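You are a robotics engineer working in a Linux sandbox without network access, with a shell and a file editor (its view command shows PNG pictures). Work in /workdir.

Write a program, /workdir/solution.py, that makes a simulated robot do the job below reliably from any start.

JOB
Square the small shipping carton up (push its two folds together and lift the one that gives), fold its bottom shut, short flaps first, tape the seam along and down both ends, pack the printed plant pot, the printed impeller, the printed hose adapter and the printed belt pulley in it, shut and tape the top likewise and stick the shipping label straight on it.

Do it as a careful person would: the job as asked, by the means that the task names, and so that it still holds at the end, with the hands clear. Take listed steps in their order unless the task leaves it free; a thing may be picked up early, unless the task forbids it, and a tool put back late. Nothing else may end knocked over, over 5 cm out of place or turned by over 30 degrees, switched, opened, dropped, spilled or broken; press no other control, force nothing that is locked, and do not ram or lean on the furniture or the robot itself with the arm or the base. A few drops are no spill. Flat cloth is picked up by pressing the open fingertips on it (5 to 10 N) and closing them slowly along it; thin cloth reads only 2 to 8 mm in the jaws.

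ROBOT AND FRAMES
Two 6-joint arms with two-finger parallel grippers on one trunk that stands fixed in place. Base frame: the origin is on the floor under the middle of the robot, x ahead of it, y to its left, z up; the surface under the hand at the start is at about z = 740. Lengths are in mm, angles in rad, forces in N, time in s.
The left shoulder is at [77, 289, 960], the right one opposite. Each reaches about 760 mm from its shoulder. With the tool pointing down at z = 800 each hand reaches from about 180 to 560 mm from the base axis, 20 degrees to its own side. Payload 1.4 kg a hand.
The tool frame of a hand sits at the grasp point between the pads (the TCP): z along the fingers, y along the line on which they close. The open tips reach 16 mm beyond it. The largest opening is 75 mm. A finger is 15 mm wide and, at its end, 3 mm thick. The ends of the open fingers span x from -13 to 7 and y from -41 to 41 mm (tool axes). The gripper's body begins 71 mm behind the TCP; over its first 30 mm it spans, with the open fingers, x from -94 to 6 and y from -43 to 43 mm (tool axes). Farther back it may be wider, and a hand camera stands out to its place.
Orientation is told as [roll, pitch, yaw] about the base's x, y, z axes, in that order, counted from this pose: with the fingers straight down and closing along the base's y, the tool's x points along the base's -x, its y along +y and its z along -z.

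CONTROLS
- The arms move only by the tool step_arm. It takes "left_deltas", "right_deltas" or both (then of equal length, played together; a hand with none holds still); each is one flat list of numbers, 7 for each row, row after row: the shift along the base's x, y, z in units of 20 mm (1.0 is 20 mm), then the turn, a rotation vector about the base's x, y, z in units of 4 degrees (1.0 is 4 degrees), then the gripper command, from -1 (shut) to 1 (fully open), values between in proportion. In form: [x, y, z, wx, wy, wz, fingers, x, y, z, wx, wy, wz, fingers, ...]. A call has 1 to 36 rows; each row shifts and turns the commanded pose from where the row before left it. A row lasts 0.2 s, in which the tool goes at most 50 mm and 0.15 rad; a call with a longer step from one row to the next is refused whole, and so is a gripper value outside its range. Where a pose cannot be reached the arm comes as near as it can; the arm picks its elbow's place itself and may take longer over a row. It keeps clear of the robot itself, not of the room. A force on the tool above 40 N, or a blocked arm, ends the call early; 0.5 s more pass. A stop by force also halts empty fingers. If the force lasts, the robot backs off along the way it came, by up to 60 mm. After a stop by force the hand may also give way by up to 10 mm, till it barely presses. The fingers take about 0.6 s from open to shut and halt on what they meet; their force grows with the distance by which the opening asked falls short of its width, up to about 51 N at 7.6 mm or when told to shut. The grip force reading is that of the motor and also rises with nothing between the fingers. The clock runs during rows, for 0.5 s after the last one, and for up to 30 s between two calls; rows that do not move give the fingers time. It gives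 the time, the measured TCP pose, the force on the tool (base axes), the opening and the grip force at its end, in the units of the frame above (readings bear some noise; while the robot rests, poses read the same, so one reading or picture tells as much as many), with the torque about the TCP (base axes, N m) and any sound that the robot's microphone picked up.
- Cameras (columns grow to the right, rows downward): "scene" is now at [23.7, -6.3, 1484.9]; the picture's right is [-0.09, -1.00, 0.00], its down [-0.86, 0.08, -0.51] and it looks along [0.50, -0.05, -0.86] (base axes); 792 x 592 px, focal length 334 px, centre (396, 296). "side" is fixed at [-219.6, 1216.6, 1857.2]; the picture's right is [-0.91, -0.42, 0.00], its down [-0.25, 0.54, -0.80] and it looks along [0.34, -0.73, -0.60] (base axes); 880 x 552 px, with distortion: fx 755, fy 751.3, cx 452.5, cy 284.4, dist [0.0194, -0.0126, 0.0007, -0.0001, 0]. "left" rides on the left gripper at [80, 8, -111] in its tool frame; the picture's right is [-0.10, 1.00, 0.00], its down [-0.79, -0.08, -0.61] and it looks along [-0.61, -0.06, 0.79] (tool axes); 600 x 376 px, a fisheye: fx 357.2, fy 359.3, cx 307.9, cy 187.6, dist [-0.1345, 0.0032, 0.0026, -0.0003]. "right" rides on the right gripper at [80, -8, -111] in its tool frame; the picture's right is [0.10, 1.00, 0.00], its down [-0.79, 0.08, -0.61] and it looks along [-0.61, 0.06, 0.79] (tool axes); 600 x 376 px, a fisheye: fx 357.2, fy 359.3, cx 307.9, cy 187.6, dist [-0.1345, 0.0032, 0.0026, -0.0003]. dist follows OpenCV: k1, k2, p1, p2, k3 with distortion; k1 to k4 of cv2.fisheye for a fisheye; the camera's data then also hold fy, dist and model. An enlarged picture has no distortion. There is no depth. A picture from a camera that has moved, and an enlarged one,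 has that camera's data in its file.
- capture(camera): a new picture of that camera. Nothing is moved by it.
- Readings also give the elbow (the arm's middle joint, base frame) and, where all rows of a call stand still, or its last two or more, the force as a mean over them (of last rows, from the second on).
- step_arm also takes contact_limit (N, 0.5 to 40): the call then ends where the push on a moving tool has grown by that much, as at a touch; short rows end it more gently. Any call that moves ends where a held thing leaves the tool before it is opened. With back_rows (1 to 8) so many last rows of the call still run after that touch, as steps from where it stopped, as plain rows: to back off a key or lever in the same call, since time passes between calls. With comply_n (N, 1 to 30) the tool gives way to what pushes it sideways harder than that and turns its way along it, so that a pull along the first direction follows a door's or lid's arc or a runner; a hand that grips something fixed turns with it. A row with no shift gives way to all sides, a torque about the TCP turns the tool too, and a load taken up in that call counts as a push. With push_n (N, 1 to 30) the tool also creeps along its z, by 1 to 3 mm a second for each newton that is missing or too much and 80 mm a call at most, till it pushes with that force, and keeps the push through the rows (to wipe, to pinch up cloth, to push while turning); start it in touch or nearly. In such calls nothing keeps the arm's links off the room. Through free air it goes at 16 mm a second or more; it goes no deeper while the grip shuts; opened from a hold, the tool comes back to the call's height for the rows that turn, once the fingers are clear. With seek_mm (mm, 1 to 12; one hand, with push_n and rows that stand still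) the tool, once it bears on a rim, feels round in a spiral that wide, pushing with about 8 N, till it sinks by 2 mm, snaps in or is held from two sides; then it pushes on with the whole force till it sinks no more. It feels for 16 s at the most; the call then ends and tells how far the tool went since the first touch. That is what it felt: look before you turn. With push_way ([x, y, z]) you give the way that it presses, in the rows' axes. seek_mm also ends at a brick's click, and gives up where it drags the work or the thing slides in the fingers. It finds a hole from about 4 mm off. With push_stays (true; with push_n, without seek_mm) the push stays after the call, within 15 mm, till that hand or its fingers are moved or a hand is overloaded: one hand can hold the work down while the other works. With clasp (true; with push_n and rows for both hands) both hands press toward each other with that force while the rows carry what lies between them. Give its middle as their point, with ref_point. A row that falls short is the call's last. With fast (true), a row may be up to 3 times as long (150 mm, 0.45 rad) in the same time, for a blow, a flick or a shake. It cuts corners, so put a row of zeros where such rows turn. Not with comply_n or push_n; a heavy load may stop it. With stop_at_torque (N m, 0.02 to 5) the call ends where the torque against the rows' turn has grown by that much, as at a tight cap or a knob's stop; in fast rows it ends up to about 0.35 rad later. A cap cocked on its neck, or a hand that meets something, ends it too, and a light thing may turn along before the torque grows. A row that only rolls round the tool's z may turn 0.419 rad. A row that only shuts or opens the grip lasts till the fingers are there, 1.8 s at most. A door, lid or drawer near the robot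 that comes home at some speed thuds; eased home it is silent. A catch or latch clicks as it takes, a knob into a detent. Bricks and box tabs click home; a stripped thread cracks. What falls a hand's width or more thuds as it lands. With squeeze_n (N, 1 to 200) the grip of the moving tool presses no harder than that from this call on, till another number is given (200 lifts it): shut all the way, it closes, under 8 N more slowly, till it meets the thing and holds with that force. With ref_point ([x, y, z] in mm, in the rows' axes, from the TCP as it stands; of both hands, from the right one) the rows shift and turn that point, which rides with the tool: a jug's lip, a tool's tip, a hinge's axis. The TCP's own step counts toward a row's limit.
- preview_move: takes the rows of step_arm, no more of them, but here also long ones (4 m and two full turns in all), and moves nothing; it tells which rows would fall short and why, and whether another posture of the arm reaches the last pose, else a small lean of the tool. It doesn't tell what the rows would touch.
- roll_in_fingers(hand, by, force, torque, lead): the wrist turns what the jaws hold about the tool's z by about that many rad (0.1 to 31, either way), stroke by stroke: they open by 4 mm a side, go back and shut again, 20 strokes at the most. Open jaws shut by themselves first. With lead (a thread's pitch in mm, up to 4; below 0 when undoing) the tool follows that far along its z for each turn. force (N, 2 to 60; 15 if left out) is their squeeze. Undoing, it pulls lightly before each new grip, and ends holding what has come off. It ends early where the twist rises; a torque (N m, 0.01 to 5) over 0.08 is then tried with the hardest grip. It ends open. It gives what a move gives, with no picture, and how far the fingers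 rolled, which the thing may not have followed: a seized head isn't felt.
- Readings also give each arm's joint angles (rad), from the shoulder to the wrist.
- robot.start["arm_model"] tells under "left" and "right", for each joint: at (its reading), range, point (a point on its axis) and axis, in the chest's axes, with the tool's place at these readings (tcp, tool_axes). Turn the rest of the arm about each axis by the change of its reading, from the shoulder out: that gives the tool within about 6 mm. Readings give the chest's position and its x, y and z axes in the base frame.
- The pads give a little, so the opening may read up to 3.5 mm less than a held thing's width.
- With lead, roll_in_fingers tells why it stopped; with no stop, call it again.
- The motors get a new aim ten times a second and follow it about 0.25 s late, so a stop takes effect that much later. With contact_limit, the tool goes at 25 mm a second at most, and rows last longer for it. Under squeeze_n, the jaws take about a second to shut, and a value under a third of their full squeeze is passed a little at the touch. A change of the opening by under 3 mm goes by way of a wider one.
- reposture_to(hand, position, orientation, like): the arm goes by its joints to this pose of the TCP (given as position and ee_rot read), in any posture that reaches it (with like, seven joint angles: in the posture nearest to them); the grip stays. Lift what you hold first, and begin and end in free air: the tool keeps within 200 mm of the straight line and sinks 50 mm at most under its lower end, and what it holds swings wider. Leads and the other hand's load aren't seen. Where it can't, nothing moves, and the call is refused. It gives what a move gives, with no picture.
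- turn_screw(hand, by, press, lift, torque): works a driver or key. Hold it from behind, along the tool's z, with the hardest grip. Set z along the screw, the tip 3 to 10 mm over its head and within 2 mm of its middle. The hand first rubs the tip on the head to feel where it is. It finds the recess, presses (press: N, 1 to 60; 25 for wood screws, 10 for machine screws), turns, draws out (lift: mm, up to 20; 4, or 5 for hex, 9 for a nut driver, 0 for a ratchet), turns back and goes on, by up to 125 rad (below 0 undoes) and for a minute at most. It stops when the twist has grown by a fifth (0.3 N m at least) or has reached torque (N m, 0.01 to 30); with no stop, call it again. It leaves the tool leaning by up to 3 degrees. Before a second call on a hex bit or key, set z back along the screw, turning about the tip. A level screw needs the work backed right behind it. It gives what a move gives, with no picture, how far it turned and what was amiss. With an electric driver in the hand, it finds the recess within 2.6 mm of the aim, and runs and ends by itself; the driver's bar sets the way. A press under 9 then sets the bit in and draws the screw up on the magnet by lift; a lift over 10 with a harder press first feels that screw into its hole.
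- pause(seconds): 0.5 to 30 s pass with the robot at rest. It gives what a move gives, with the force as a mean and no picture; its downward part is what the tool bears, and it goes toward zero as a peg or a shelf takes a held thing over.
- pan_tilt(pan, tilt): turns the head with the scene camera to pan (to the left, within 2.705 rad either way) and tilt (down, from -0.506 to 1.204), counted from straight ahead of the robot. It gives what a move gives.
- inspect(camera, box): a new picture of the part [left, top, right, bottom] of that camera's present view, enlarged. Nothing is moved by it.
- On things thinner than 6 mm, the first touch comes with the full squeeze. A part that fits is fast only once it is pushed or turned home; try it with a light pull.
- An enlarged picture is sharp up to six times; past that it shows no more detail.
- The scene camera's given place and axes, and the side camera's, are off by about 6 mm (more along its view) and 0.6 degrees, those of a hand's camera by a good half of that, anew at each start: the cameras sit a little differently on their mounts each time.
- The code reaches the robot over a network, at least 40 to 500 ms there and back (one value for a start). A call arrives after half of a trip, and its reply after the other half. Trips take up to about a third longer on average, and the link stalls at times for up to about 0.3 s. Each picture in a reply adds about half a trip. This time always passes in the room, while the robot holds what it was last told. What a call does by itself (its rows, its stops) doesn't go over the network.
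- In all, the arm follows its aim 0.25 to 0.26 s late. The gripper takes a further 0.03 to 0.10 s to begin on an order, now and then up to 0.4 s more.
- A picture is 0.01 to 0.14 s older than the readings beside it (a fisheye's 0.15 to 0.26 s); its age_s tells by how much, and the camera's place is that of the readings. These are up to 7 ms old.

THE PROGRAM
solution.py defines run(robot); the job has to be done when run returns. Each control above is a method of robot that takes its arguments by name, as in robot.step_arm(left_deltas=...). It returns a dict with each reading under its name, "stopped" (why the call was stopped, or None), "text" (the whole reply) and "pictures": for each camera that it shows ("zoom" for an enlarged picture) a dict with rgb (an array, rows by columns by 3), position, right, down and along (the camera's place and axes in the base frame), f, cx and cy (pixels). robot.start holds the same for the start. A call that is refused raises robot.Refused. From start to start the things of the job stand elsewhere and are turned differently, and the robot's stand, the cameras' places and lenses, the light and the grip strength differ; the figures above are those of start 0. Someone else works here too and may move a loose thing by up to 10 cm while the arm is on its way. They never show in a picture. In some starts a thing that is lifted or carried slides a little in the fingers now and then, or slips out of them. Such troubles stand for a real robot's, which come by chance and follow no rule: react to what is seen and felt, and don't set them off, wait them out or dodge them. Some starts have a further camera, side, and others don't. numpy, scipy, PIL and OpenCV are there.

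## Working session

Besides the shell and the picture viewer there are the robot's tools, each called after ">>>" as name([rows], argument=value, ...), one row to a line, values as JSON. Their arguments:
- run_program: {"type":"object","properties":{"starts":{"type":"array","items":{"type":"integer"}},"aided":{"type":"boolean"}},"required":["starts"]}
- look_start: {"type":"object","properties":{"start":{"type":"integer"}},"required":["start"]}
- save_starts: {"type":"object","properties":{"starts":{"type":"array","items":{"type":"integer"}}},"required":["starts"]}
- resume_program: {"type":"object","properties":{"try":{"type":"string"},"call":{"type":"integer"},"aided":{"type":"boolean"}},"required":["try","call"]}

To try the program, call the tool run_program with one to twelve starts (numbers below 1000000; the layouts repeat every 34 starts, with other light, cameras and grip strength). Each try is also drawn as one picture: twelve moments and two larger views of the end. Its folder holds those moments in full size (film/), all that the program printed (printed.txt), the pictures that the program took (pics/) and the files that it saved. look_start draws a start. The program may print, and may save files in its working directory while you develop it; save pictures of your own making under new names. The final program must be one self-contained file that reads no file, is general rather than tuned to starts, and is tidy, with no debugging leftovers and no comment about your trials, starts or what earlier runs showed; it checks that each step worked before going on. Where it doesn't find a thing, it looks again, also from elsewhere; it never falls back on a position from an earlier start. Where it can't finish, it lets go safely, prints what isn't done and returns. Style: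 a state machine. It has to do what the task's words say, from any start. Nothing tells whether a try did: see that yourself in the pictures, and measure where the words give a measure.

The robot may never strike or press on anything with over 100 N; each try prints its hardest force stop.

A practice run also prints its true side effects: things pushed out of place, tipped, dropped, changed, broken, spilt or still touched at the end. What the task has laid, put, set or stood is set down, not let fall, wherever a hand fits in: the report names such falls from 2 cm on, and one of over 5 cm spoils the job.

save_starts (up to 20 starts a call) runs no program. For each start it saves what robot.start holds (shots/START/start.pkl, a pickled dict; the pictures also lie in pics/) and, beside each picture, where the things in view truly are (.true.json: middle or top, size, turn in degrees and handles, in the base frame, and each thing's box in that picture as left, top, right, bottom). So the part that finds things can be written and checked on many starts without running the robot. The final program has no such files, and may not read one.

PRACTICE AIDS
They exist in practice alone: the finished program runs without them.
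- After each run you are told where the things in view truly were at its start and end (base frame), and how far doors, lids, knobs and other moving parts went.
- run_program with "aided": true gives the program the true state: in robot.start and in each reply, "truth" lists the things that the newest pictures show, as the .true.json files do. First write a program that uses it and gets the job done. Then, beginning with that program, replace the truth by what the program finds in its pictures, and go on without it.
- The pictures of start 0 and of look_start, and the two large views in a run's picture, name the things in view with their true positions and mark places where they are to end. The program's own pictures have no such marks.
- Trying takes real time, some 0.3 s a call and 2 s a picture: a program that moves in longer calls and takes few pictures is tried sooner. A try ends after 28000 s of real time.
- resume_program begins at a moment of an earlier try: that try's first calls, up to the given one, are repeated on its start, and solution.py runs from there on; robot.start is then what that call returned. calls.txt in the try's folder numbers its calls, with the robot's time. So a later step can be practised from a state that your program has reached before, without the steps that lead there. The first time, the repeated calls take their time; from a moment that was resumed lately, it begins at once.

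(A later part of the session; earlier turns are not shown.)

```bash
cd /workdir && cat src/60_job.py
```

```text
# ---------------------------------------------------------------- the job

def together(aims_of, values):
    """Lists of aims for both hands, one for each value."""
    return {hand: [aims_of(hand, value) for value in values] for hand in HANDS}


class Job:
    """The state machine. A state does one step and returns the name of the next one."""

    def __init__(self, robot):
        self.arms = Arms(robot)
        self.eyes = Eyes(robot, self.arms)
        self.scene = Scene()
        self.plan = self.gun_home = None
        self.state, self.visits = "survey", Counter()
        self.top = UPSIDE_DOWN          # the height of the face that is being shut
        self.grip = None                # how the right hand holds the gun
        self.skew = None                # how the left hand holds the label
        self.packed = []

    def run(self):
        while self.state != "done":
            self.step()

    def step(self):
        self.visits[self.state] += 1
        self.state = getattr(self, self.state)()

    # ------------------------------------------------------------ moving and looking

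    def travel(self, without=None, speed=36, **goals):
        table = [table_box(self.scene.bench)] if self.scene.bench else []
        self.arms.travel(self.scene.boxes(without) + table, speed, **goals)

    def rest(self, *hands):
        self.travel(**{hand: rest_aim(hand) for hand in hands})

    def search(self, what, finder):
        """Looks for a thing from straight ahead and then with the head turned."""
        found = finder(self.eyes.overview())
        for pan in () if found else (-.45, .45, 0):
            view = self.eyes.view(self.eyes.picture(pan, 1.05))
            found = found or finder(view)
        if not found:
            raise Trouble(f"the {what} was not found")
        return found

    def look_for_gun(self):
        rough = self.search("tape gun", lambda view: find_gun(view, self.scene.bench))
        self.scene.gun = find_gun(self.eyes.close_up(rough.at(0, 0, 30), 260), self.scene.bench) or rough

    def look_for_part(self, part, view=None):
        def finder(view):
            view.hide([box.corners() for box in gun_boxes(self.scene.gun)] if self.scene.gun else [])
            return find_part(view, part, self.scene.bench)

        self.scene.parts[part] = view and finder(view) or self.search(part.name, finder)

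    def look_for_label(self):
        bench = self.scene.bench
        label = find_label(self.eyes.close_up(bench.at(270, 150, 60), 330), bench) or self.search("label", lambda view: find_label(view, bench))
        self.scene.feeder = Spot(*label.at(-LABEL_AHEAD)[:2], label.yaw)
        return label

    def carton_view(self, height=80):
        """A close-up of the carton, with other things of its colours struck out."""
        view = self.eyes.close_up(self.scene.carton.at(0, 0, height), 320)
        view.hide(board_pictures(self.scene.board, 16) if self.scene.board else [])
        view.hide([box.corners() for box in gun_boxes(self.scene.gun)] if self.scene.gun else [])
        return view

    def look_at_carton(self, shape, *extra):
        """Updates the carton's spot and gives the shape's extra values."""
        view = self.carton_view()
        spot, values, quality = fit_carton(view, self.scene.carton, shape, extra)
        if quality < .88 or spot.off(self.scene.carton)[0] > 20:
            spot, values, quality = max((spot, values, quality), fit_carton(view, self.scene.carton, shape, extra, 100), key=lambda fit: fit[2])
        if quality < .75:
            raise Trouble("the carton does not look as it should")
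        self.scene.carton = spot
        return values

    # ------------------------------------------------------------ getting ready

    def survey(self):
        scene = self.scene
        self.travel(**{hand: rest_aim(hand).opened(SHUT) for hand in HANDS})
        view = self.eyes.calibrate()
        scene.bench = find_bench(view) or self.search("table", find_bench)
        scene.carton = find_flat(view, scene.bench) or self.search("carton", lambda other: find_flat(other, scene.bench))
        self.look_for_gun()
        self.look_for_label()
        for part in PARTS:
            self.look_for_part(part, view)
        view.hide([scene.carton.put(corners(FLAT_LOW, FLAT_HIGH))])
        scene.board = find_board(view, scene.bench)
        self.gun_home = scene.gun
        self.plan = Plan(scene)
        return "make_room"

    def make_room(self):
        """Sets aside the parts that stand where the work is to be done."""
        for part in PARTS:
            hand, spot = self.plan.better_spot(part)
            if spot:
                tilt = self.pick(hand, part, TILTS)
                way, _, _ = best_grasp(hand, part, spot, (tilt,), self.scene.boxes())
                self.travel(**{hand: part_aim(part, spot, way, tilt, 60)})
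                self.set_down(hand, part_aim(part, spot, way, tilt, 10))
                self.scene.parts[part] = spot
                self.arms.move(**{hand: part_aim(part, spot, way, tilt, 75)})
                if hand != part.hand:
                    self.rest(hand)
        self.rest(*HANDS)
        return "align"

    def reach_round(self, hand, aim_of, spot, refine, thing):
        """Brings the open fingers round a thing, by the hand's camera and by the feel of the table.

        aim_of(spot) is the grip on it. Gives that grip as it turned out, or None where the thing is not at the spot.
        """
        arms = self.arms
        self.travel(**{hand: aim_of(spot).shifted(66 * Z)})
        seen = refine(self.eyes.from_hand(hand), spot, None)
        if seen and 15 < seen.off(spot)[0] < 45:
            spot = seen
            self.travel(thing, **{hand: aim_of(spot).shifted(66 * Z)})
            seen = refine(self.eyes.from_hand(hand), spot, None)
        if not seen or seen.off(spot)[0] > 15:
            return None
        spot = Spot(*(spot.origin + .6 * (seen.origin - spot.origin - arms.beyond(hand, arms.aim[hand])))[:2], spot.yaw)
        grip = aim_of(spot)
        low = grip.shifted((TABLE + 14 - grip.tip[2]) * Z)
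        arms.move(15, **{hand: [low.shifted(40 * Z), low.shifted(10 * Z)]})
        height = 14 - arms.touch(**{hand: (low, -Z)})[hand] - 7 * abs(grip.axes[2, 0])
        arms.move(**{hand: grip.shifted((height + 5) * Z)})
        seen = refine(self.eyes.from_hand(hand), spot, height)
        if not seen or seen.off(spot)[0] > 25:
            arms.move(15, **{hand: low.shifted(60 * Z)})
            return None
        grip = aim_of(seen).shifted((height + 3) * Z)
        arms.move(8, **{hand: grip})
        arms.settle(hand)
        return grip

    def pick(self, hand, part, tilts):
        """Picks a part up and gives the tool's tilt, at which it stays upright."""
        arms, scene = self.arms, self.scene
        for _ in range(3):
            way, tilt, _ = best_grasp(hand, part, scene.parts[part], tilts, scene.boxes(part))
            grip = self.reach_round(hand, lambda spot: part_aim(part, spot, way, tilt, opening=WIDE), scene.parts[part],
                                    lambda view, spot, height: refine_part(view, part, spot, height), part)
            if grip:
                break
            self.rest(hand)
            self.look_for_part(part)
        else:
            raise Trouble(f"the {part.name} was not under the hand")
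        width = arms.fingers(hand, SHUT, 22)
        arms.move(15, **{hand: grip.shifted(70 * Z).opened(SHUT)})
        if min(width, arms.width(hand)) < 1.1 * part_size(part)[0]:
            raise Trouble(f"the {part.name} was not gripped")
        arms.burden[hand] = part_burden(part, tilt)
        del scene.parts[part]
        return tilt

    def set_down(self, hand, aim):
        """Lowers a part from just above till it stands, and lets go."""
        arms = self.arms
        arms.move(12, **{hand: aim.shifted(8 * Z)})
        depth = arms.touch(**{hand: (aim, -Z)})[hand]
        arms.move(**{hand: aim.shifted((1 - depth) * Z)})
        arms.burden[hand] = None
        arms.fingers(hand, min(WIDE, arms.width(hand) + 12))

    def look_for_flat(self):
        self.scene.carton = self.search("flat carton", lambda view: find_flat(view, self.scene.bench))
        self.scene.carton_size = (FLAT_LOW, FLAT_HIGH)
        return self.scene.carton

    def slide(self, goal, aim_of, height, shape):
        """Slides the carton over the table, under a fingertip of each hand."""
        arms, start = self.arms, self.scene.carton
        self.travel(**{hand: aim_of(hand, start, height + 35) for hand in HANDS})
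        self.check_carton(shape)
        depths = arms.touch(**{hand: (aim_of(hand, start, height + 2), -Z) for hand in HANDS})

        def dragging(hand, share):
            aim, ahead = (aim_of(hand, start.towards(goal, s), height + 2 - depths[hand]) for s in (share, share + .01))
            return aim.pushing(-5 * Z + (2.2 * unit(ahead.tip - aim.tip) if share else 0))

        arms.move(8, **together(dragging, np.linspace(0, 1, 2 + int(start.off(goal)[1] / 8))))
        self.scene.carton = goal
        arms.move(12, **together(lambda hand, lift: aim_of(hand, goal, height + lift), (4, 40)))
        self.rest(*HANDS)

    def align(self):
        """Slides the flat carton to where it can be squared."""
        flat, goal = self.look_for_flat(), self.plan.squaring
        distance, angle = flat.off(goal)
        if self.plan.squaring_cost(flat) < self.plan.squaring_cost(goal) + 100 * self.visits["align"] or distance < 8 and angle < 3:
            return "square"
        self.slide(goal, drag_aim, 10, [corners(FLAT_LOW, FLAT_HIGH)])
        return "align"

    def check_carton(self, bodies):
        """Makes sure, with the hands already near, that the carton is still where it was seen."""
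        view, carton = self.carton_view(40), self.scene.carton
        here, _, quality = fit_carton(view, carton, lambda: bodies)
        if quality < .85:
            here = max((here, _, quality), fit_carton(view, carton, lambda: bodies, (), 100), key=lambda fit: fit[2])[0]
        distance, angle = here.off(carton)
        if distance > 16 or angle > 8:
            self.scene.carton = here
            raise Trouble("the carton has been moved")

    # ------------------------------------------------------------ squaring and turning the carton

    def pin(self, flat):
        """Wedges the left fingertips in between the near flaps, while the right ones keep the carton from sliding."""
        arms = self.arms
        depths = arms.touch(left=(pin_aim(flat, -108, 18), -Z), right=(hold_aim(flat, 18), -Z))
        upper, hold = 18 - depths["left"], hold_aim(flat, 18 - depths["right"]).pushing(-15 * Z)
        for below in (6, 8, 4.5, 9):
            arms.move(10, left=[pin_aim(flat, -112, upper + 14), pin_aim(flat, -148, upper + 10), pin_aim(flat, -148, upper - below + 1)], right=[hold] * 3)
            error = arms.beyond("left", pin_aim(flat, -148, upper - below))[2]
            arms.move(4, left=pin_aim(flat, -117, upper - below - .5 * error))
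            across = (arms.pose("left").tip - flat.origin) @ flat.across
            arms.move(4, left=pin_aim(flat, across, upper - 8).pushing(3 * flat.across - 10 * Z))
            if 6.5 < TABLE + upper - arms.pose("left").tip[2] < 13:
                return pin_aim(flat, across, upper - 8)
            arms.move(10, left=pin_aim(flat, -148, upper + 10))
        raise Trouble("the fingertips did not get in between the flaps")

    def square(self):
        """Pins the lower wall by its flap, raises the fold that gives and pushes it on past square, so that it stays."""
        arms, flat = self.arms, self.scene.carton
        self.travel(left=pin_aim(flat, -108, 45), right=hold_aim(flat, 45))
        self.check_carton([corners(FLAT_LOW, FLAT_HIGH)])
        pin = self.pin(flat).pushing(3 * flat.across - 15 * Z)
        arms.move(left=[pin] * 2, right=[hold_aim(flat, 45), fold_aim(flat, 0, 170, 40)])
        height = 9 - arms.touch(right=(fold_aim(flat, 0, 167, 6), -Z))["right"]
        arms.move(8, right=fold_aim(flat, 0, 165, height))
        depth = arms.touch(right=(fold_aim(flat, 0, 156, height), flat.along))["right"]
        felt = Spot(*flat.at(depth - 4)[:2], flat.yaw)

        def raising(hand, angle, radius):
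            way = np.interp(angle, (15, 50), (1, sin(angle))) * (flat.along - .38 * flat.across) + min(0, cos(angle)) * Z
            push = np.interp(angle, (10, 45, 120, 135), (7, 2.5, 2.5, 3.5)) * way
            return pin.pushing(-.8 * level(push)) if hand == "left" else fold_aim(felt, angle, radius, height).pushing(push)

        def overbend(angles, radius, seconds):
            arms.move(7, **together(lambda hand, angle: raising(hand, angle, radius(angle)), angles))
            arms.pause(seconds)
            arms.move(12, left=[pin] * 5, right=[fold_aim(felt, angle, radius(angle) + 5, height) for angle in (125, 110, 95, 80)]
                      + [fold_aim(felt, 62, radius(0) + 25, height)])
            return self.look_at_carton(lambda angle: [lying_shape(angle)], 80)[0]

        self.scene.carton_size = (vec(-END, -TUBE, 0), vec(END, TUBE, 2 * FLANK))
        skew = overbend((0, 0, 5, 10, 20, 35, 50, 70, 90, 105, 120, 135, 137), lambda angle: 152 - angle / 18, 8)
        for _ in range(3):
            if 35 < skew < 86:
                arms.move(15, right=[fold_aim(felt, skew - 20, 175, height), fold_aim(felt, skew - 15, 125, height)])
                skew = overbend((*steps(skew - 8, 135, 15), 138), lambda angle: 125, min(10, 92 - skew))
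        arms.move(15, left=[pin.free().shifted(10 * Z), pin.free().shifted(35 * Z - 30 * flat.across)], right=[fold_aim(felt, 55, 190)] * 2)
        self.rest(*HANDS)
        return "align" if skew < 35 else "stand_up"

    def quarter_turn(self, quarter, shape):
        """Takes the carton between both hands, swings its near side up and sets it down square on."""
        arms, start, goal = self.arms, self.scene.carton, self.plan.square_on
        self.travel(**{hand: clasp_aim(hand, start, quarter, 0, 0, 26) for hand in HANDS})
        self.check_carton(shape)
        depths = arms.touch(**{hand: (clasp_aim(hand, start, quarter, 0, 0, 2), -SIDE[hand] * start.along) for hand in HANDS})
        gap = 2 - sum(depths.values()) / 2

        def turning(hand, stage):
            return clasp_aim(hand, start.towards(goal, min(1, 1.6 * stage[0])), quarter, *stage, gap, 5.5)

        arms.move(9, 4, **together(turning, [(0, 0), (0, 15)] + [(share, 18) for share in steps(0, 1, .17)]))
        arms.move(5, **together(turning, [(1, -3)]))
        self.scene.carton, self.scene.carton_size = goal, (vec(-END, -TUBE, 0), vec(END, TUBE, 2 * TUBE))
        arms.move(10, **together(lambda hand, away: clasp_aim(hand, goal, quarter, 1, 0, away), (gap, 28)))
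        self.rest(*HANDS)

    def stand_up(self):
        """Stands the squared carton on one of its open ends."""
        self.scene.carton, posture = find_posture(self.carton_view(), self.scene.carton, 204, 204)
        if posture == "open":
            self.scene.carton_size = (vec(-END, -FLANK, 0), vec(END, FLANK, 2 * TUBE))
            return "fold_short_flaps"
        skew, = self.look_at_carton(lambda angle: [lying_shape(angle)], 90)
        if abs(skew - 90) > 10:
            raise Trouble("the carton is not square")
        self.quarter_turn(STAND_UP, [lying_shape(skew)])
        return "stand_up"

    def look_at_open_carton(self, short):
        return self.look_at_carton(lambda near, far: standing_shape(self.top, (short, short, near, far)), 0, 0)

    # ------------------------------------------------------------ shutting a face

    def fold_short_flaps(self):
        """Folds both short flaps in, well past level, since they spring back."""
        arms, top = self.arms, self.top
        first, last = (0, 165) if top == UPSIDE_DOWN else (-SPREAD, 150)
        self.look_at_open_carton(first)
        carton = self.scene.carton
        self.travel(**{hand: short_flap_aim(hand, carton, top, first, 35) for hand in HANDS})
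        arms.move(10, **together(lambda hand, angle: short_flap_aim(hand, carton, top, angle, 0, 1.5 + angle / 66), range(first, last + 1, 15)))
        arms.pause(3 if top == UPSIDE_DOWN else 15)
        arms.move(15, **together(lambda hand, angle: short_flap_aim(hand, carton, top, angle), range(last - 15, 59, -15)))
        arms.move(**{hand: short_flap_aim(hand, carton, top, 45, 50) for hand in HANDS})
        self.rest(*HANDS)
        return "fetch_gun" if top == UPSIDE_DOWN else "fold_long_flaps"

    def fetch_gun(self):
        """Lays the gun down near by, turned so that it can be taken up the way in which it works."""
        self.gun_home = self.take_gun(PLAIN_GRIP)
        self.lay_gun(self.plan.parking)
        self.rest("right")
        return "fold_long_flaps"

    def take_gun(self, grip):
        arms, scene = self.arms, self.scene
        for _ in range(3):
            self.look_for_gun()
            aim = self.reach_round("right", lambda spot: gun_grip_aim(spot, grip, 0, 60), scene.gun, refine_gun, "gun")
            if aim:
                break
            self.rest("right")
        else:
            raise Trouble("the tape gun was not under the hand")
        if not 17 < arms.fingers("right", SHUT) < 27:
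            raise Trouble("the tape gun was not gripped")
        spot, self.grip, arms.burden["right"], scene.gun = scene.gun, grip, gun_burden(grip), None
        arms.move(10, right=aim.shifted(75 * Z).opened(SHUT))
        return spot

    def lay_gun(self, spot):
        arms = self.arms
        self.travel(speed=26, right=gun_grip_aim(spot, self.grip, 70))
        arms.move(12, right=gun_grip_aim(spot, self.grip, 15))
        arms.move(5, right=gun_grip_aim(spot, self.grip, 0))
        arms.burden["right"] = None
        arms.move(5, right=gun_grip_aim(spot, self.grip, -1))
        arms.fingers("right", 56)
        arms.move(18, right=gun_grip_aim(spot, self.grip, 80))
        self.grip, self.scene.gun = None, spot

    def fold_long_flaps(self):
        """Draws the carton round by its far flap, folds both long flaps and leaves the left hand holding them down."""
        arms, top, goal = self.arms, self.top, self.plan.taping
        _, far = self.look_at_open_carton(90)
        start = self.scene.carton
        start = start.turned(max(0, SQUARE_ON + 2 - start.yaw), start.at(80, FLANK))
        self.travel(left=pinch_aim(start, top, far, opening=50).back(70))
        arms.move(15, left=pinch_aim(start, top, far))
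        if not 1.2 < arms.fingers("left", SHUT) < 6:
            raise Trouble("the far flap was not gripped")
        arms.move(10, 3, left=[pinch_aim(start.towards(goal, share), top, far, 4, -1) for share in np.linspace(0, 1, 6)] + [pinch_aim(goal, top, far)])
        self.scene.carton = goal
        self.look_at_open_carton(90)
        carton = self.scene.carton
        pinch = pinch_aim(goal, top, far)

        def folding(hand, stage):
            push = near_flap_aim(carton, top, stage[0], 0, stage[1])
            force, at = push.loads[0]
            return push if hand == "right" else pinch.pushing(-(force @ carton.across) * carton.across, at).pushing(-5 * Z, carton.at(30))

        self.travel(right=near_flap_aim(carton, top, 0, 40))
        arms.move(8, 4, **together(folding, [(0, 0)] + [(angle, 1 + angle / 16) for angle in range(0, 81, 10)] + [(90, 10)]))
        if abs(arms.beyond("right", arms.aim["right"])[2]) > 18:
            raise Trouble("the near flap did not go down")
        most = next((angle for angle in (76, 70, 64) if Sweep([("left", pinch_aim(carton, top, angle))]).cost([]) < 150), 58)
        arms.move(8, 4, left=[pinch_aim(carton, top, angle, 0, 5) for angle in steps(0, most, 13)])
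        arms.pause(4)
        free = most - 31
        arms.move(8, 4, left=[pinch_aim(carton, top, most - 16, 0, 3), pinch_aim(carton, top, free)])
        arms.fingers("left", 22)
        arms.move(15, left=pinch_aim(carton, top, free).back(75))
        self.scene.carton_size = (vec(-END, -FLANK, 0), vec(END, FLANK, top + 60))
        over = straddle_aim(carton, top, free - 8, 8)
        self.travel(left=over.shifted(45 * Z))
        arms.move(12, left=over)
        arms.move(6, left=[straddle_aim(carton, top, angle, 0, np.interp(angle, (free - 8, 90), (1, 7))) for angle in steps(free - 8, 90, 9)])
        off = near_flap_aim(carton, top, 90)
        arms.move(8, left=straddle_aim(carton, top).pushing(-20 * Z), right=off.shifted(4 * Z))
        arms.move(right=off.shifted(12 * Z).back(60))
        self.scene.carton_size = (vec(-END, -FLANK, 0), vec(END, FLANK, top))
        self.rest("right")
        return "tape"

    def look_at_shut_carton(self):
        self.look_at_carton(lambda: standing_shape(self.top))
        return self.scene.carton

    def tape(self):
        """Rolls the tape up the right end, along the seam and down the left end, and cuts it."""
        arms, top = self.arms, self.top
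        carton = self.look_at_shut_carton()
        t, hold = carton.along, arms.aim["left"]
        self.take_gun(REVERSED_GRIP)
        grip = self.grip

        def roller(along, up, pitch, force=0 * Z):
            return roller_aim(carton, grip, along, top + up, pitch, force)

        def press(force, stages, **left):
            """Rolls from stage to stage, and takes the place where the roller bears at each as its true one."""
            nonlocal grip
            for stage in stages:
                for _ in range(2):
                    aim = roller(*stage, force)
                    arms.move(6, 4, right=aim, **left)
                    error = arms.beyond("right", aim, aim.loads[0][1]) @ unit(force) * unit(force)
                    grip = grip._replace(position=grip.position + error @ aim.axes @ grip.axes.T)
                    if norm(error) < 6:
                        break
                if norm(error) > 14:
                    raise Trouble("the roller did not bear on the carton")

        self.travel(speed=26, right=roller(-160, -52, -15))
        arms.pause(.5)
        grip = refine_grip(self.eyes.close_up(carton.at(-170, 0, top + 20), 220), arms.pose("right"), grip) or grip
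        arms.move(8, right=roller(-135, -52, -15))
        press(7 * t, [(-125, -52, -15), (-125, -17, -15)], left=hold.pushing(-4 * t))
        arms.move(6, right=roller(-135, -17, -15), left=hold)
        arms.move(8, right=[roller(-135, 22, -15), roller(-104, 20, -15)])
        press(-9 * Z, [(-104, 12, -15), (-41, 12, -15)])
        arms.move(10, left=[hold.free(), hold.free().shifted(68 * Z + 40 * t)])
        self.rest("left")
        press(-9 * Z, [(25, 12, 5), (65, 12, 28), (99, 12, 48)])
        pitch = 45 + top / 10
        arms.move(8, right=[roller(99, 12, 48), roller(101, 28, 50), roller(138, 24, 55), roller(140, -15, pitch)])
        self.travel(left=steady_aim(carton, top + 12).back(30))
        depth = arms.touch(left=(steady_aim(carton, top + 3), -Z))["left"]
        steady = steady_aim(carton, top + 3 - depth, 19)
        arms.move(8, left=steady, right=roller(133, -15, pitch))
        press(-7 * t, [(125, -15, pitch), (125, -58, pitch - 5)], left=steady.pushing(2 * t))
        arms.move(6, right=roller(141, -50, pitch - 5), left=steady)
        arms.move(15, left=[steady.free(), steady.shifted(12 * Z).back(40)])
        self.rest("left")
        arms.move(10, right=[roller(150, -20, 50), roller(160, 60, 35)])
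        self.lay_gun(self.plan.parking)
        self.rest("right")
        return "turn_over" if top == UPSIDE_DOWN else "return_gun"

    def turn_over(self):
        """Brings the carton round to where both hands can take it, and turns it by quarters till it is open at the top."""
        scene, goal = self.scene, self.plan.square_on
        scene.carton, name = find_posture(self.carton_view(), scene.carton, 168, 168)
        low, high, quarter = POSTURES[name]
        scene.carton_size, shape = (low, high), [corners(low, high)]
        self.look_at_carton(lambda: shape)
        if name == "open":
            self.top = UPRIGHT
            return "spread_flaps"
        if scene.carton.off(goal)[0] > 40 or scene.carton.off(goal)[1] > 12:
            self.slide(goal, slide_aim, high[2], shape)
        else:
            self.quarter_turn(quarter, shape)
        return "turn_over"

    # ------------------------------------------------------------ packing

    def spread_flaps(self):
        """Folds the short top flaps outward, to let the hands in."""
        arms = self.arms
        self.look_at_open_carton(0)
        carton = self.scene.carton
        self.travel(**{hand: spread_aim(hand, carton, 0, 22, 0, 120) for hand in HANDS})
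        arms.move(12, **{hand: spread_aim(hand, carton, 0, 22) for hand in HANDS})
        arms.move(8, **together(lambda hand, angle: spread_aim(hand, carton, angle, 0, .8 + angle / 12), (0, 12, 24, 36)))
        arms.pause(4)
        arms.move(12, **together(lambda hand, stage: spread_aim(hand, carton, *stage), [(20,), (5,), (0, 10, 0, 120)]))
        self.scene.carton_size = (vec(-END - 20, -FLANK, 0), vec(END + 20, FLANK, UPRIGHT + FLAP))
        self.rest(*HANDS)
        return "pack"

    def pack(self):
        """Stands the next part on the carton's floor."""
        arms, part = self.arms, next(part for part in PARTS if part not in self.packed)
        hand, slot = part.hand, SLOTS[part]
        near, far = self.look_at_open_carton(-SPREAD)
        carton = self.scene.carton
        self.pick(hand, part, (slot.tilt,))
        middle = FLAP * (sin(near) - sin(far)) / 2
        way_in = [slot_aim(part, carton, *stage) for stage in ((slot.entry, middle, 200), (slot.entry, middle, 110), (slot.entry, 0, slot.height + 8),
                                                               (slot.along, slot.across, slot.height))]
        self.travel(speed=28, **{hand: way_in[0]})
        arms.settle(hand)
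        arms.move(12, **{hand: way_in[1:]})
        self.set_down(hand, slot_aim(part, carton, slot.along, slot.across, 10))
        self.packed.append(part)
        clear = [slot_aim(part, carton, slot.along, .85 * slot.across, 42), slot_aim(part, carton, slot.entry, .3 * slot.across, 66)]
        arms.move(15, **{hand: clear + way_in[1::-1]})
        self.rest(hand)
        return "pack" if len(self.packed) < len(PARTS) else "fold_short_flaps"

    # ------------------------------------------------------------ finishing

    def return_gun(self):
        self.take_gun(PLAIN_GRIP)
        self.lay_gun(self.gun_home)
        self.rest("right")
        return "fetch_label"

    def fetch_label(self):
        """Pinches the label's free end and peels it off its feeder."""
        arms, label = self.arms, self.look_for_label()
        self.skew, tilt = best_label_grip(label, self.scene.boxes("feeder"))
        for depth in (16, 23, 30):
            grip = label_aim(label, LABEL_HEIGHT, self.skew, tilt, depth)
            self.travel(left=grip.back(depth + 28).opened(36))
            arms.settle("left")
            arms.move(8, left=arms.aim["left"].shifted((depth + 28) * grip.axes[:, 2]))
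            if arms.fingers("left", SHUT) > .15:
                break
            arms.fingers("left", 36)
            arms.move(10, left=grip.back(depth + 28))
        else:
            raise Trouble("the label was not gripped")
        arms.move(6, left=[grip.shifted(back * label.along + up * Z) for back, up in ((18, 8), (60, 32), (85, 85))])
        arms.burden["left"] = label_burden(self.skew)
        arms.move(12, left=grip.shifted(85 * label.along + 130 * Z))
        return "stick_label"

    def stick_label(self):
        """Lays the label on the carton, straightens it, and presses it on from its far end as the left hand lets go."""
        arms, carton = self.arms, self.look_at_shut_carton()
        goal = held = Spot(*carton.at(0, -27)[:2], carton.yaw)

        def holding(height, back=0, tilt=35):
            return label_aim(Spot(*held.at(back)[:2], held.yaw), UPRIGHT + height, self.skew, tilt)

        self.travel(speed=22, left=holding(125))
        arms.move(8, left=holding(73))
        for _ in range(3):
            arms.move(5, left=holding(19))
            arms.pause(.5)
            label = refine_label(self.eyes.close_up(carton.at(0, 0, UPRIGHT), 170), carton, goal, 26)
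            if not label:
                raise Trouble("the label is not on the carton")
            if label.off(goal)[0] < 9 and label.off(goal)[1] < 2:
                break
            arms.move(6, left=holding(70))
            held = held.turned(wrap(goal.yaw - label.yaw), label.origin)
            held = Spot(*(held.origin + goal.origin - label.origin)[:2], held.yaw)
            arms.move(6, 3, left=holding(70))
        arms.burden["left"] = None
        self.travel(right=smoothing_aim(label, -38, UPRIGHT + 40))
        self.smooth(label, -38, 8)
        arms.fingers("left", 8)
        arms.move(4, left=[holding(21, 12), holding(33, 22, 40), holding(48, 32, 45), holding(68, 42, 50), holding(103, 50, 55)])
        self.rest("left")
        for along in (0, 38):
            arms.move(10, right=[arms.aim["right"].free(), arms.aim["right"].free().shifted(30 * Z), smoothing_aim(label, along, UPRIGHT + 30)])
            self.smooth(label, along, 7)
        arms.move(10, right=[arms.aim["right"].free(), arms.aim["right"].free().shifted(50 * Z)])
        self.rest("right")
        if not refine_label(self.eyes.close_up(carton.at(0, 0, UPRIGHT), 170), carton, label):
            raise Trouble("the label did not stay on the carton")
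        return "done"

    def smooth(self, label, along, force):
        height = UPRIGHT + 4 - self.arms.touch(right=(smoothing_aim(label, along, UPRIGHT + 4), -Z))["right"]
        self.arms.move(8, right=smoothing_aim(label, along, height, force))


def run(robot):
    Job(robot).run()
```

>>> resume_program(try="runs/059_start0", call=207, aided=true)

```text
start 0: the program ran to its end; ended at 593 s after 80 calls; force stops 0; side effects: order adapter is still touched; picture: runs/060_start0/film.png
truly, at the start (base frame, mm): small shipping carton middle [407.0, -21.0, 742.0], turned -72.0 degrees; printed plant pot middle [387.0, 366.0, 764.0], turned 66.0 degrees; small shipping carton inside top [364.0, -34.0, 818.0], turned -72.0 degrees; printed impeller middle [389.0, 205.0, 753.0], turned 149.0 degrees; printed hose adapter middle [301.0, -304.0, 759.0], turned -127.0 degrees; printed belt pulley middle [286.0, -426.0, 751.0], turned -105.0 degrees; shipping label middle [524.0, 278.0, 815.0], turned -57.0 degrees; small shipping carton back bottom flap middle [368.0, -191.0, 751.0], turned to 0.0 degrees (shut 90.0, open 0.0); small shipping carton front bottom flap middle [322.0, -48.0, 742.0], turned to 0.0 degrees (shut 90.0, open 0.0); small shipping carton left bottom flap middle [315.0, -13.0, 748.0], turned to 0.0 degrees (shut 90.0, open 0.0); small shipping carton back wall middle [453.0, -163.0, 751.0], turned to 178.0 degrees (shut 90.0, open 0.0); small shipping carton left wall middle [396.0, 13.0, 748.0], turned to 2.0 degrees (shut 90.0, open 0.0); small shipping carton left top flap middle [477.0, 39.0, 748.0], turned to 0.0 degrees (shut 90.0, open 0.0); small shipping carton back top flap middle [537.0, -136.0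, 751.0], turned to 0.0 degrees (shut 90.0, open 0.0); small shipping carton front top flap middle [491.0, 7.0, 742.0], turned to 0.0 degrees (shut 90.0, open 0.0); label feeder middle [546.0, 292.0, 777.0], turned -57.0 degrees
truly, at the end (base frame, mm): small shipping carton middle [477.0, 12.0, 792.0], turned -92.0 degrees; printed plant pot middle [387.0, 366.0, 764.0], turned 66.0 degrees; printed impeller middle [414.0, -49.0, 762.0], turned -8.0 degrees; printed hose adapter middle [293.0, -326.0, 826.0], turned -134.0 degrees; printed belt pulley middle [385.0, 83.0, 760.0], turned 39.0 degrees; shipping label middle [524.0, 278.0, 815.0], turned -57.0 degrees; red tape gun middle [371.0, -499.0, 769.0], turned -130.0 degrees; small shipping carton right top flap middle [397.0, -102.0, 877.0], turned to -6.6 degrees (shut 90.0, open 0.0); small shipping carton right wall middle [396.0, -98.0, 792.0], turned to 89.5 degrees (shut 90.0, open 0.0); small shipping carton right bottom flap middle [397.0, -60.0, 747.0], turned to 92.3 degrees (shut 90.0, open 0.0); small shipping carton back wall middle [323.0, 16.0, 792.0], turned to 90.5 degrees (shut 90.0, open 0.0); small shipping carton back top flap middle [323.0, 16.0, 881.0], turned to 0.0 degrees (shut 90.0, open 0.0); small shipping carton back bottom flap middle [361.0, 14.0, 742.0], turned to 90.4 degrees (shut 90.0, open 0.0); small shipping carton front bottom flap middle [438.0, 13.0, 742.0], turned to 90.5 degrees (shut 90.0, open 0.0); small shipping carton left top flap middle [403.0, 131.0, 877.0], turned to -8.6 degrees (shut 90.0, open 0.0); small shipping carton front top flap middle [477.0, 12.0, 881.0], turned to 0.1 degrees (shut 90.0, open 0.0)
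truly, parts that move: small shipping carton back bottom flap turns from 90 (shut) to 0 (open) degrees: 0 at the start, 0 to 90.7 on the way, 90.4 at the end; small shipping carton front bottom flap turns from 90 (shut) to 0 (open) degrees: 0 at the start, 0 to 90.8 on the way, 90.5 at the end; small shipping carton left bottom flap turns from 90 (shut) to 0 (open) degrees: 0 at the start, 0 to 99.3 on the way, 92.2 at the end; small shipping carton back wall turns from 90 (shut) to 0 (open) degrees: 178 at the start, 90.5 to 178 on the way, 90.5 at the end; small shipping carton left wall turns from 90 (shut) to 0 (open) degrees: 2 at the start, 2 to 89.6 on the way, 89.5 at the end; small shipping carton left top flap turns from 90 (shut) to 0 (open) degrees: 0 at the start, -20.4 to 0.3 on the way, -8.6 at the end; small shipping carton back top flap turns from 90 (shut) to 0 (open) degrees: 0 at the start, 0 to 0.8 on the way, 0 at the end; small shipping carton front top flap turns from 90 (shut) to 0 (open) degrees: 0 at the start, -1.6 to 0.2 on the way, 0.1 at the end
```

```bash
cd /workdir && cat src/00_geometry.py src/10_things.py
```

```text
"""Make up a shipping carton, pack four printed parts in it, seal it and label it.

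The job is a state machine (class Job). Each state looks before it acts, checks its result and names the next state.
Lengths are in mm and forces in N; angles are in degrees, except joint angles and the robot's own readings.
"""
import math
from collections import Counter, namedtuple

import cv2
import numpy as np
from scipy.optimize import least_squares, minimize
from scipy.spatial.transform import Rotation

X, Y, Z = np.eye(3)
HANDS = ("left", "right")
SIDE = {"left": 1, "right": -1}
OTHER = {"left": "right", "right": "left"}
TABLE = 740.0


class Trouble(Exception):
    """A step did not work; the state machine may try it again."""


# ---------------------------------------------------------------- geometry

def vec(*values):
    return np.array(values[0] if len(values) == 1 else values, float)


def norm(v):
    return math.sqrt(float(np.dot(v, v)))


def unit(v):
    return vec(v) / norm(v)


def level(v):
    return vec(v[0], v[1], 0)


def cross(a, b):
    return vec(a[1] * b[2] - a[2] * b[1], a[2] * b[0] - a[0] * b[2], a[0] * b[1] - a[1] * b[0])


def sin(angle):
    return math.sin(math.radians(angle))


def cos(angle):
    return math.cos(math.radians(angle))


def wrap(angle, period=360):
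    return (angle + period / 2) % period - period / 2


def heading(angle):
    return vec(cos(angle), sin(angle), 0)


def azimuth(v):
    return math.degrees(math.atan2(v[1], v[0]))


def rot(axis, angle):
    x, y, z = unit(axis)
    k = vec([0, -z, y], [z, 0, -x], [-y, x, 0])
    return np.eye(3) + sin(angle) * k + (1 - cos(angle)) * k @ k


def turn_between(a, b):
    """The rotation vector, in degrees, that turns axes a into axes b."""
    return np.degrees(Rotation.from_matrix(b @ a.T).as_rotvec())


def axes(z, x):
    """Right-handed axes with the given z, and x as near to the given one as can be."""
    z = unit(z)
    x = unit(x - z * (x @ z))
    return np.column_stack([x, cross(z, x), z])


def leaning(way, tilt):
    """The direction that is tilted from straight down towards a level way."""
    return sin(tilt) * way - cos(tilt) * Z


def steps(start, end, most):
    """Evenly spaced values after start, up to end, at most so far apart."""
    return np.linspace(start, end, max(1, math.ceil(abs(end - start) / most)) + 1)[1:]


def corners(low, high):
    return vec([(x, y, z) for x in (low[0], high[0]) for y in (low[1], high[1]) for z in (low[2], high[2])])


def ring(x, y, z, radius, count=20):
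    angles = np.linspace(0, 2 * math.pi, count, endpoint=False)
    return np.column_stack([x + radius * np.cos(angles), y + radius * np.sin(angles), np.full(count, z)])


def drum(x, y, radius, bottom, top):
    return np.vstack([ring(x, y, bottom, radius), ring(x, y, top, radius)])


def beads(a, b, radius, count):
    """A row of spheres (x, y, z, radius) from a to b."""
    return np.column_stack([np.linspace(a, b, count), np.full(count, radius)])


class Spot(namedtuple("Spot", "x y yaw")):
    """A place and a heading on the table."""

    @property
    def origin(self):
        return vec(self.x, self.y, TABLE)

    @property
    def axes(self):
        c, s = cos(self.yaw), sin(self.yaw)
        return vec([c, -s, 0], [s, c, 0], [0, 0, 1])

    @property
    def along(self):
        return heading(self.yaw)

    @property
    def across(self):
        """Square to the right of the heading: away from the robot, for a carton whose seam runs to the left."""
        return heading(self.yaw - 90)

    def at(self, along=0, across=0, height=0):
        return self.origin + along * self.along + across * self.across + height * Z

    def put(self, points):
        """Points (or spheres) of a thing's own frame, x along the heading and z up from the table, in the base frame."""
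        placed = np.array(points, float)
        placed[..., :3] = self.origin + placed[..., :3] @ self.axes.T
        return placed

    def towards(self, other, share):
        return Spot(self.x + share * (other.x - self.x), self.y + share * (other.y - self.y),
                    self.yaw + share * wrap(other.yaw - self.yaw))

    def turned(self, angle, about):
        return Spot(*(about + rot(Z, angle) @ (self.origin - about))[:2], self.yaw + angle)

    def off(self, other):
        """The distance and the angle to another spot."""
        return math.hypot(other.x - self.x, other.y - self.y), abs(wrap(other.yaw - self.yaw))


# ---------------------------------------------------------------- the shapes of things, each in its own frame

class Box:
    """An obstacle: a box between two corners, in the frame of a spot, optionally leaning back."""

    def __init__(self, spot, low, high, lean=0):
        self.axes = spot.axes @ rot(Y, lean)
        self.centre = spot.origin + self.axes @ (vec(low) + vec(high)) / 2
        self.half = (vec(high) - vec(low)) / 2

    def corners(self):
        return self.centre + corners(-self.half, self.half) @ self.axes.T


def clearance(spheres, boxes):
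    """The least distance between the spheres and the boxes; negative where they overlap."""
    if not boxes:
        return 999.0
    local = (spheres[:, :3] - vec([b.centre for b in boxes])[:, None]) @ vec([b.axes for b in boxes])
    out = np.abs(local) - vec([b.half for b in boxes])[:, None]
    distance = np.sqrt((np.maximum(out, 0) ** 2).sum(2)) + np.minimum(out.max(2), 0)
    return float((distance - spheres[:, 3]).min())


def separation(a, b):
    """The least distance between two sets of spheres."""
    return float((np.sqrt(((a[:, None, :3] - b[:, :3]) ** 2).sum(2)) - a[:, None, 3] - b[:, 3]).min())


ORIGIN = Spot(0, 0, 0)
PLATE_BACK, PLATE_FRONT, PLATE_SIDE, PLATE_TOP = -72.6, 153.7, 408.2, 893.0
TRUNK = [Box(ORIGIN, (PLATE_BACK, -PLATE_SIDE, 85), (PLATE_FRONT, PLATE_SIDE, PLATE_TOP - TABLE)),
         Box(ORIGIN, (-70, -30, 0), (-10, 30, 700)), Box(ORIGIN, (-70, -70, 690), (50, 70, 850))]

# A part is a stack of drums (radius, bottom, top); it is gripped with the fingertips at grip height.
Part = namedtuple("Part", "name colour hand drums grip")
POT = Part("plant pot", "purple", "left", ((20.5, 0, 8), (23, 8, 17), (25.5, 17, 40), (24, 40, 48)), 22)
IMPELLER = Part("impeller", "red", "left", ((27, 0, 4), (25, 4, 20), (8, 20, 26)), 3)
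ADAPTER = Part("hose adapter", "green", "right", ((22.5, 0, 18), (25, 18, 22), (16, 22, 38)), 6)
PULLEY = Part("belt pulley", "yellow", "right", ((23, 0, 22),), 6)
PARTS = (IMPELLER, PULLEY, ADAPTER, POT)


def part_size(part):
    return max(d[0] for d in part.drums), part.drums[-1][2]


def part_box(part, spot):
    radius, height = part_size(part)
    return Box(spot, (-radius, -radius, 0), (radius, radius, height))


# The tape gun lies on its side, x towards its roller; its own frame has z = 0 in the middle of the tape's width.
GUN_HALF = 29.0
GUN_ROLL = drum(33, 11, 51, -23, 26)
GUN_HANDLE = corners((-149, -26, -16), (-25, -8, 13))
GUN_ROLLER = drum(140, -49, 11, -24, 24)
ROLLER = vec(142, -51, 0)
GUN_TAPE = np.vstack([drum(142, -51, 12, -23, 24), drum(66, 20, 8, -23, 24)])
GUN_SPHERES = np.vstack([beads((-138, -17, 0), (-30, -17, 0), 18, 6), np.c_[ring(33, 11, 0, 24, 6), np.full(6, 34)],
                         [(100, -22, 0, 28), (140, -47, -14, 16), (140, -47, 14, 16)]])


def gun_boxes(spot):
    return [Box(spot, (-153, -30, 0), (-20, -4, 48)), Box(spot, (-22, -47, 0), (90, 63, 60)),
            Box(spot, (90, -63, 0), (154, -5, 58))]


# The feeder's x points to the label's free end.
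FEEDER = corners((-59, -60, 0), (59, 60, 75))
LABEL_LENGTH, LABEL_WIDTH, LABEL_HEIGHT, LABEL_AHEAD = 114.0, 76.0, 75.0, 26.0
LABEL = corners((-LABEL_LENGTH / 2, -LABEL_WIDTH / 2, 0), (LABEL_LENGTH / 2, LABEL_WIDTH / 2, 0))

# The instruction board leans back along its x; it is known by its brown pictures (to the left, up, radius).
BOARD_LEAN = 25
BOARD_PICTURES = ((148, 226, 28), (50, 228, 32), (-48, 228, 30), (-147, 228, 33), (148, 140, 35), (50, 142, 38),
                  (-49, 132, 34), (100, 52, 39), (-99, 50, 42))


def board_pictures(spot, grown=0):
    return [spot.put(ring(up, left, 0, radius + grown)[:, ::-1] @ rot(Y, BOARD_LEAN).T) for left, up, radius in BOARD_PICTURES]


def board_box(spot):
    return Box(spot, (0, -212, 0), (90, 212, 300), BOARD_LEAN)


# The carton's x runs along its seam. Flat, its spot is the middle of the lower long wall.
END, FLANK, WALL, FLAP = 113.0, 77.0, 104.0, 75.0
TUBE = WALL / 2 + FLAP
UPSIDE_DOWN, UPRIGHT = 181.0, 108.0       # the height of the shut upper face, standing on the open flaps or on the bottom
FLAT_LOW, FLAT_HIGH, FLAT_SLOT = vec(-261, -TUBE, 0), vec(111, TUBE, 11), -42.0


def lying_shape(skew):
    """The carton on its long wall, with the end walls at an angle: 0 is flat and 90 is square."""
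    top = vec(-150 * cos(skew), 0, max(150 * sin(skew) + 3, 11))
    low = corners((-END + 1, -TUBE, 0), (END - 1, TUBE, 0))[::2]
    return np.vstack([low, low + top])


def standing_shape(top, flaps=()):
    """The walls, and the upper flaps (left, right, near, far) folded in by their angles."""
    bodies = [corners((-END, -FLANK, 0), (END, FLANK, top - 3))]
    for angle, out, hinge, width in zip(flaps, (X, -X, Y, -Y), (END - 3, END - 3, FLANK, FLANK), (71, 71, 110, 110)):
        edge = hinge * out + (top - 4) * Z + width * np.outer((1, -1), cross(Z, out))
        bodies.append(np.vstack([edge, edge + FLAP * (cos(angle) * Z - sin(angle) * out)]))
    return bodies


def room_boxes(bench):
    """The walls, the door beside the bench, and the next job's things beyond the yellow line."""
    return [Box(bench, (-900, -1200, -200), (700, -1010, 900)), Box(bench, (-900, -1200, -200), (-80, -905, 900)),
            Box(bench, (630, -1200, -200), (800, 900, 900)), Box(bench, (70, 40, 0), (300, 150, 45)),
            Box(bench, (50, 150, 0), (330, 700, 95)), Box(Spot(*bench.at(370, -220)[:2], bench.yaw), (0, -215, 0), (90, 215, 300), BOARD_LEAN)]


def table_box(bench):
    return Box(bench, (0, -1010, -40), (630, 900, 0))


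def cloud(spot, low, high):
    """Points, as spheres of no size, that fill the lower and the upper face of a box."""
    x, y = (np.linspace(a, b, math.ceil((b - a) / 38) + 1) for a, b in zip(low[:2], high[:2]))
    return spot.put(np.stack(np.meshgrid(x, y, (low[2], high[2]), [0.]), -1).reshape(-1, 4))
```

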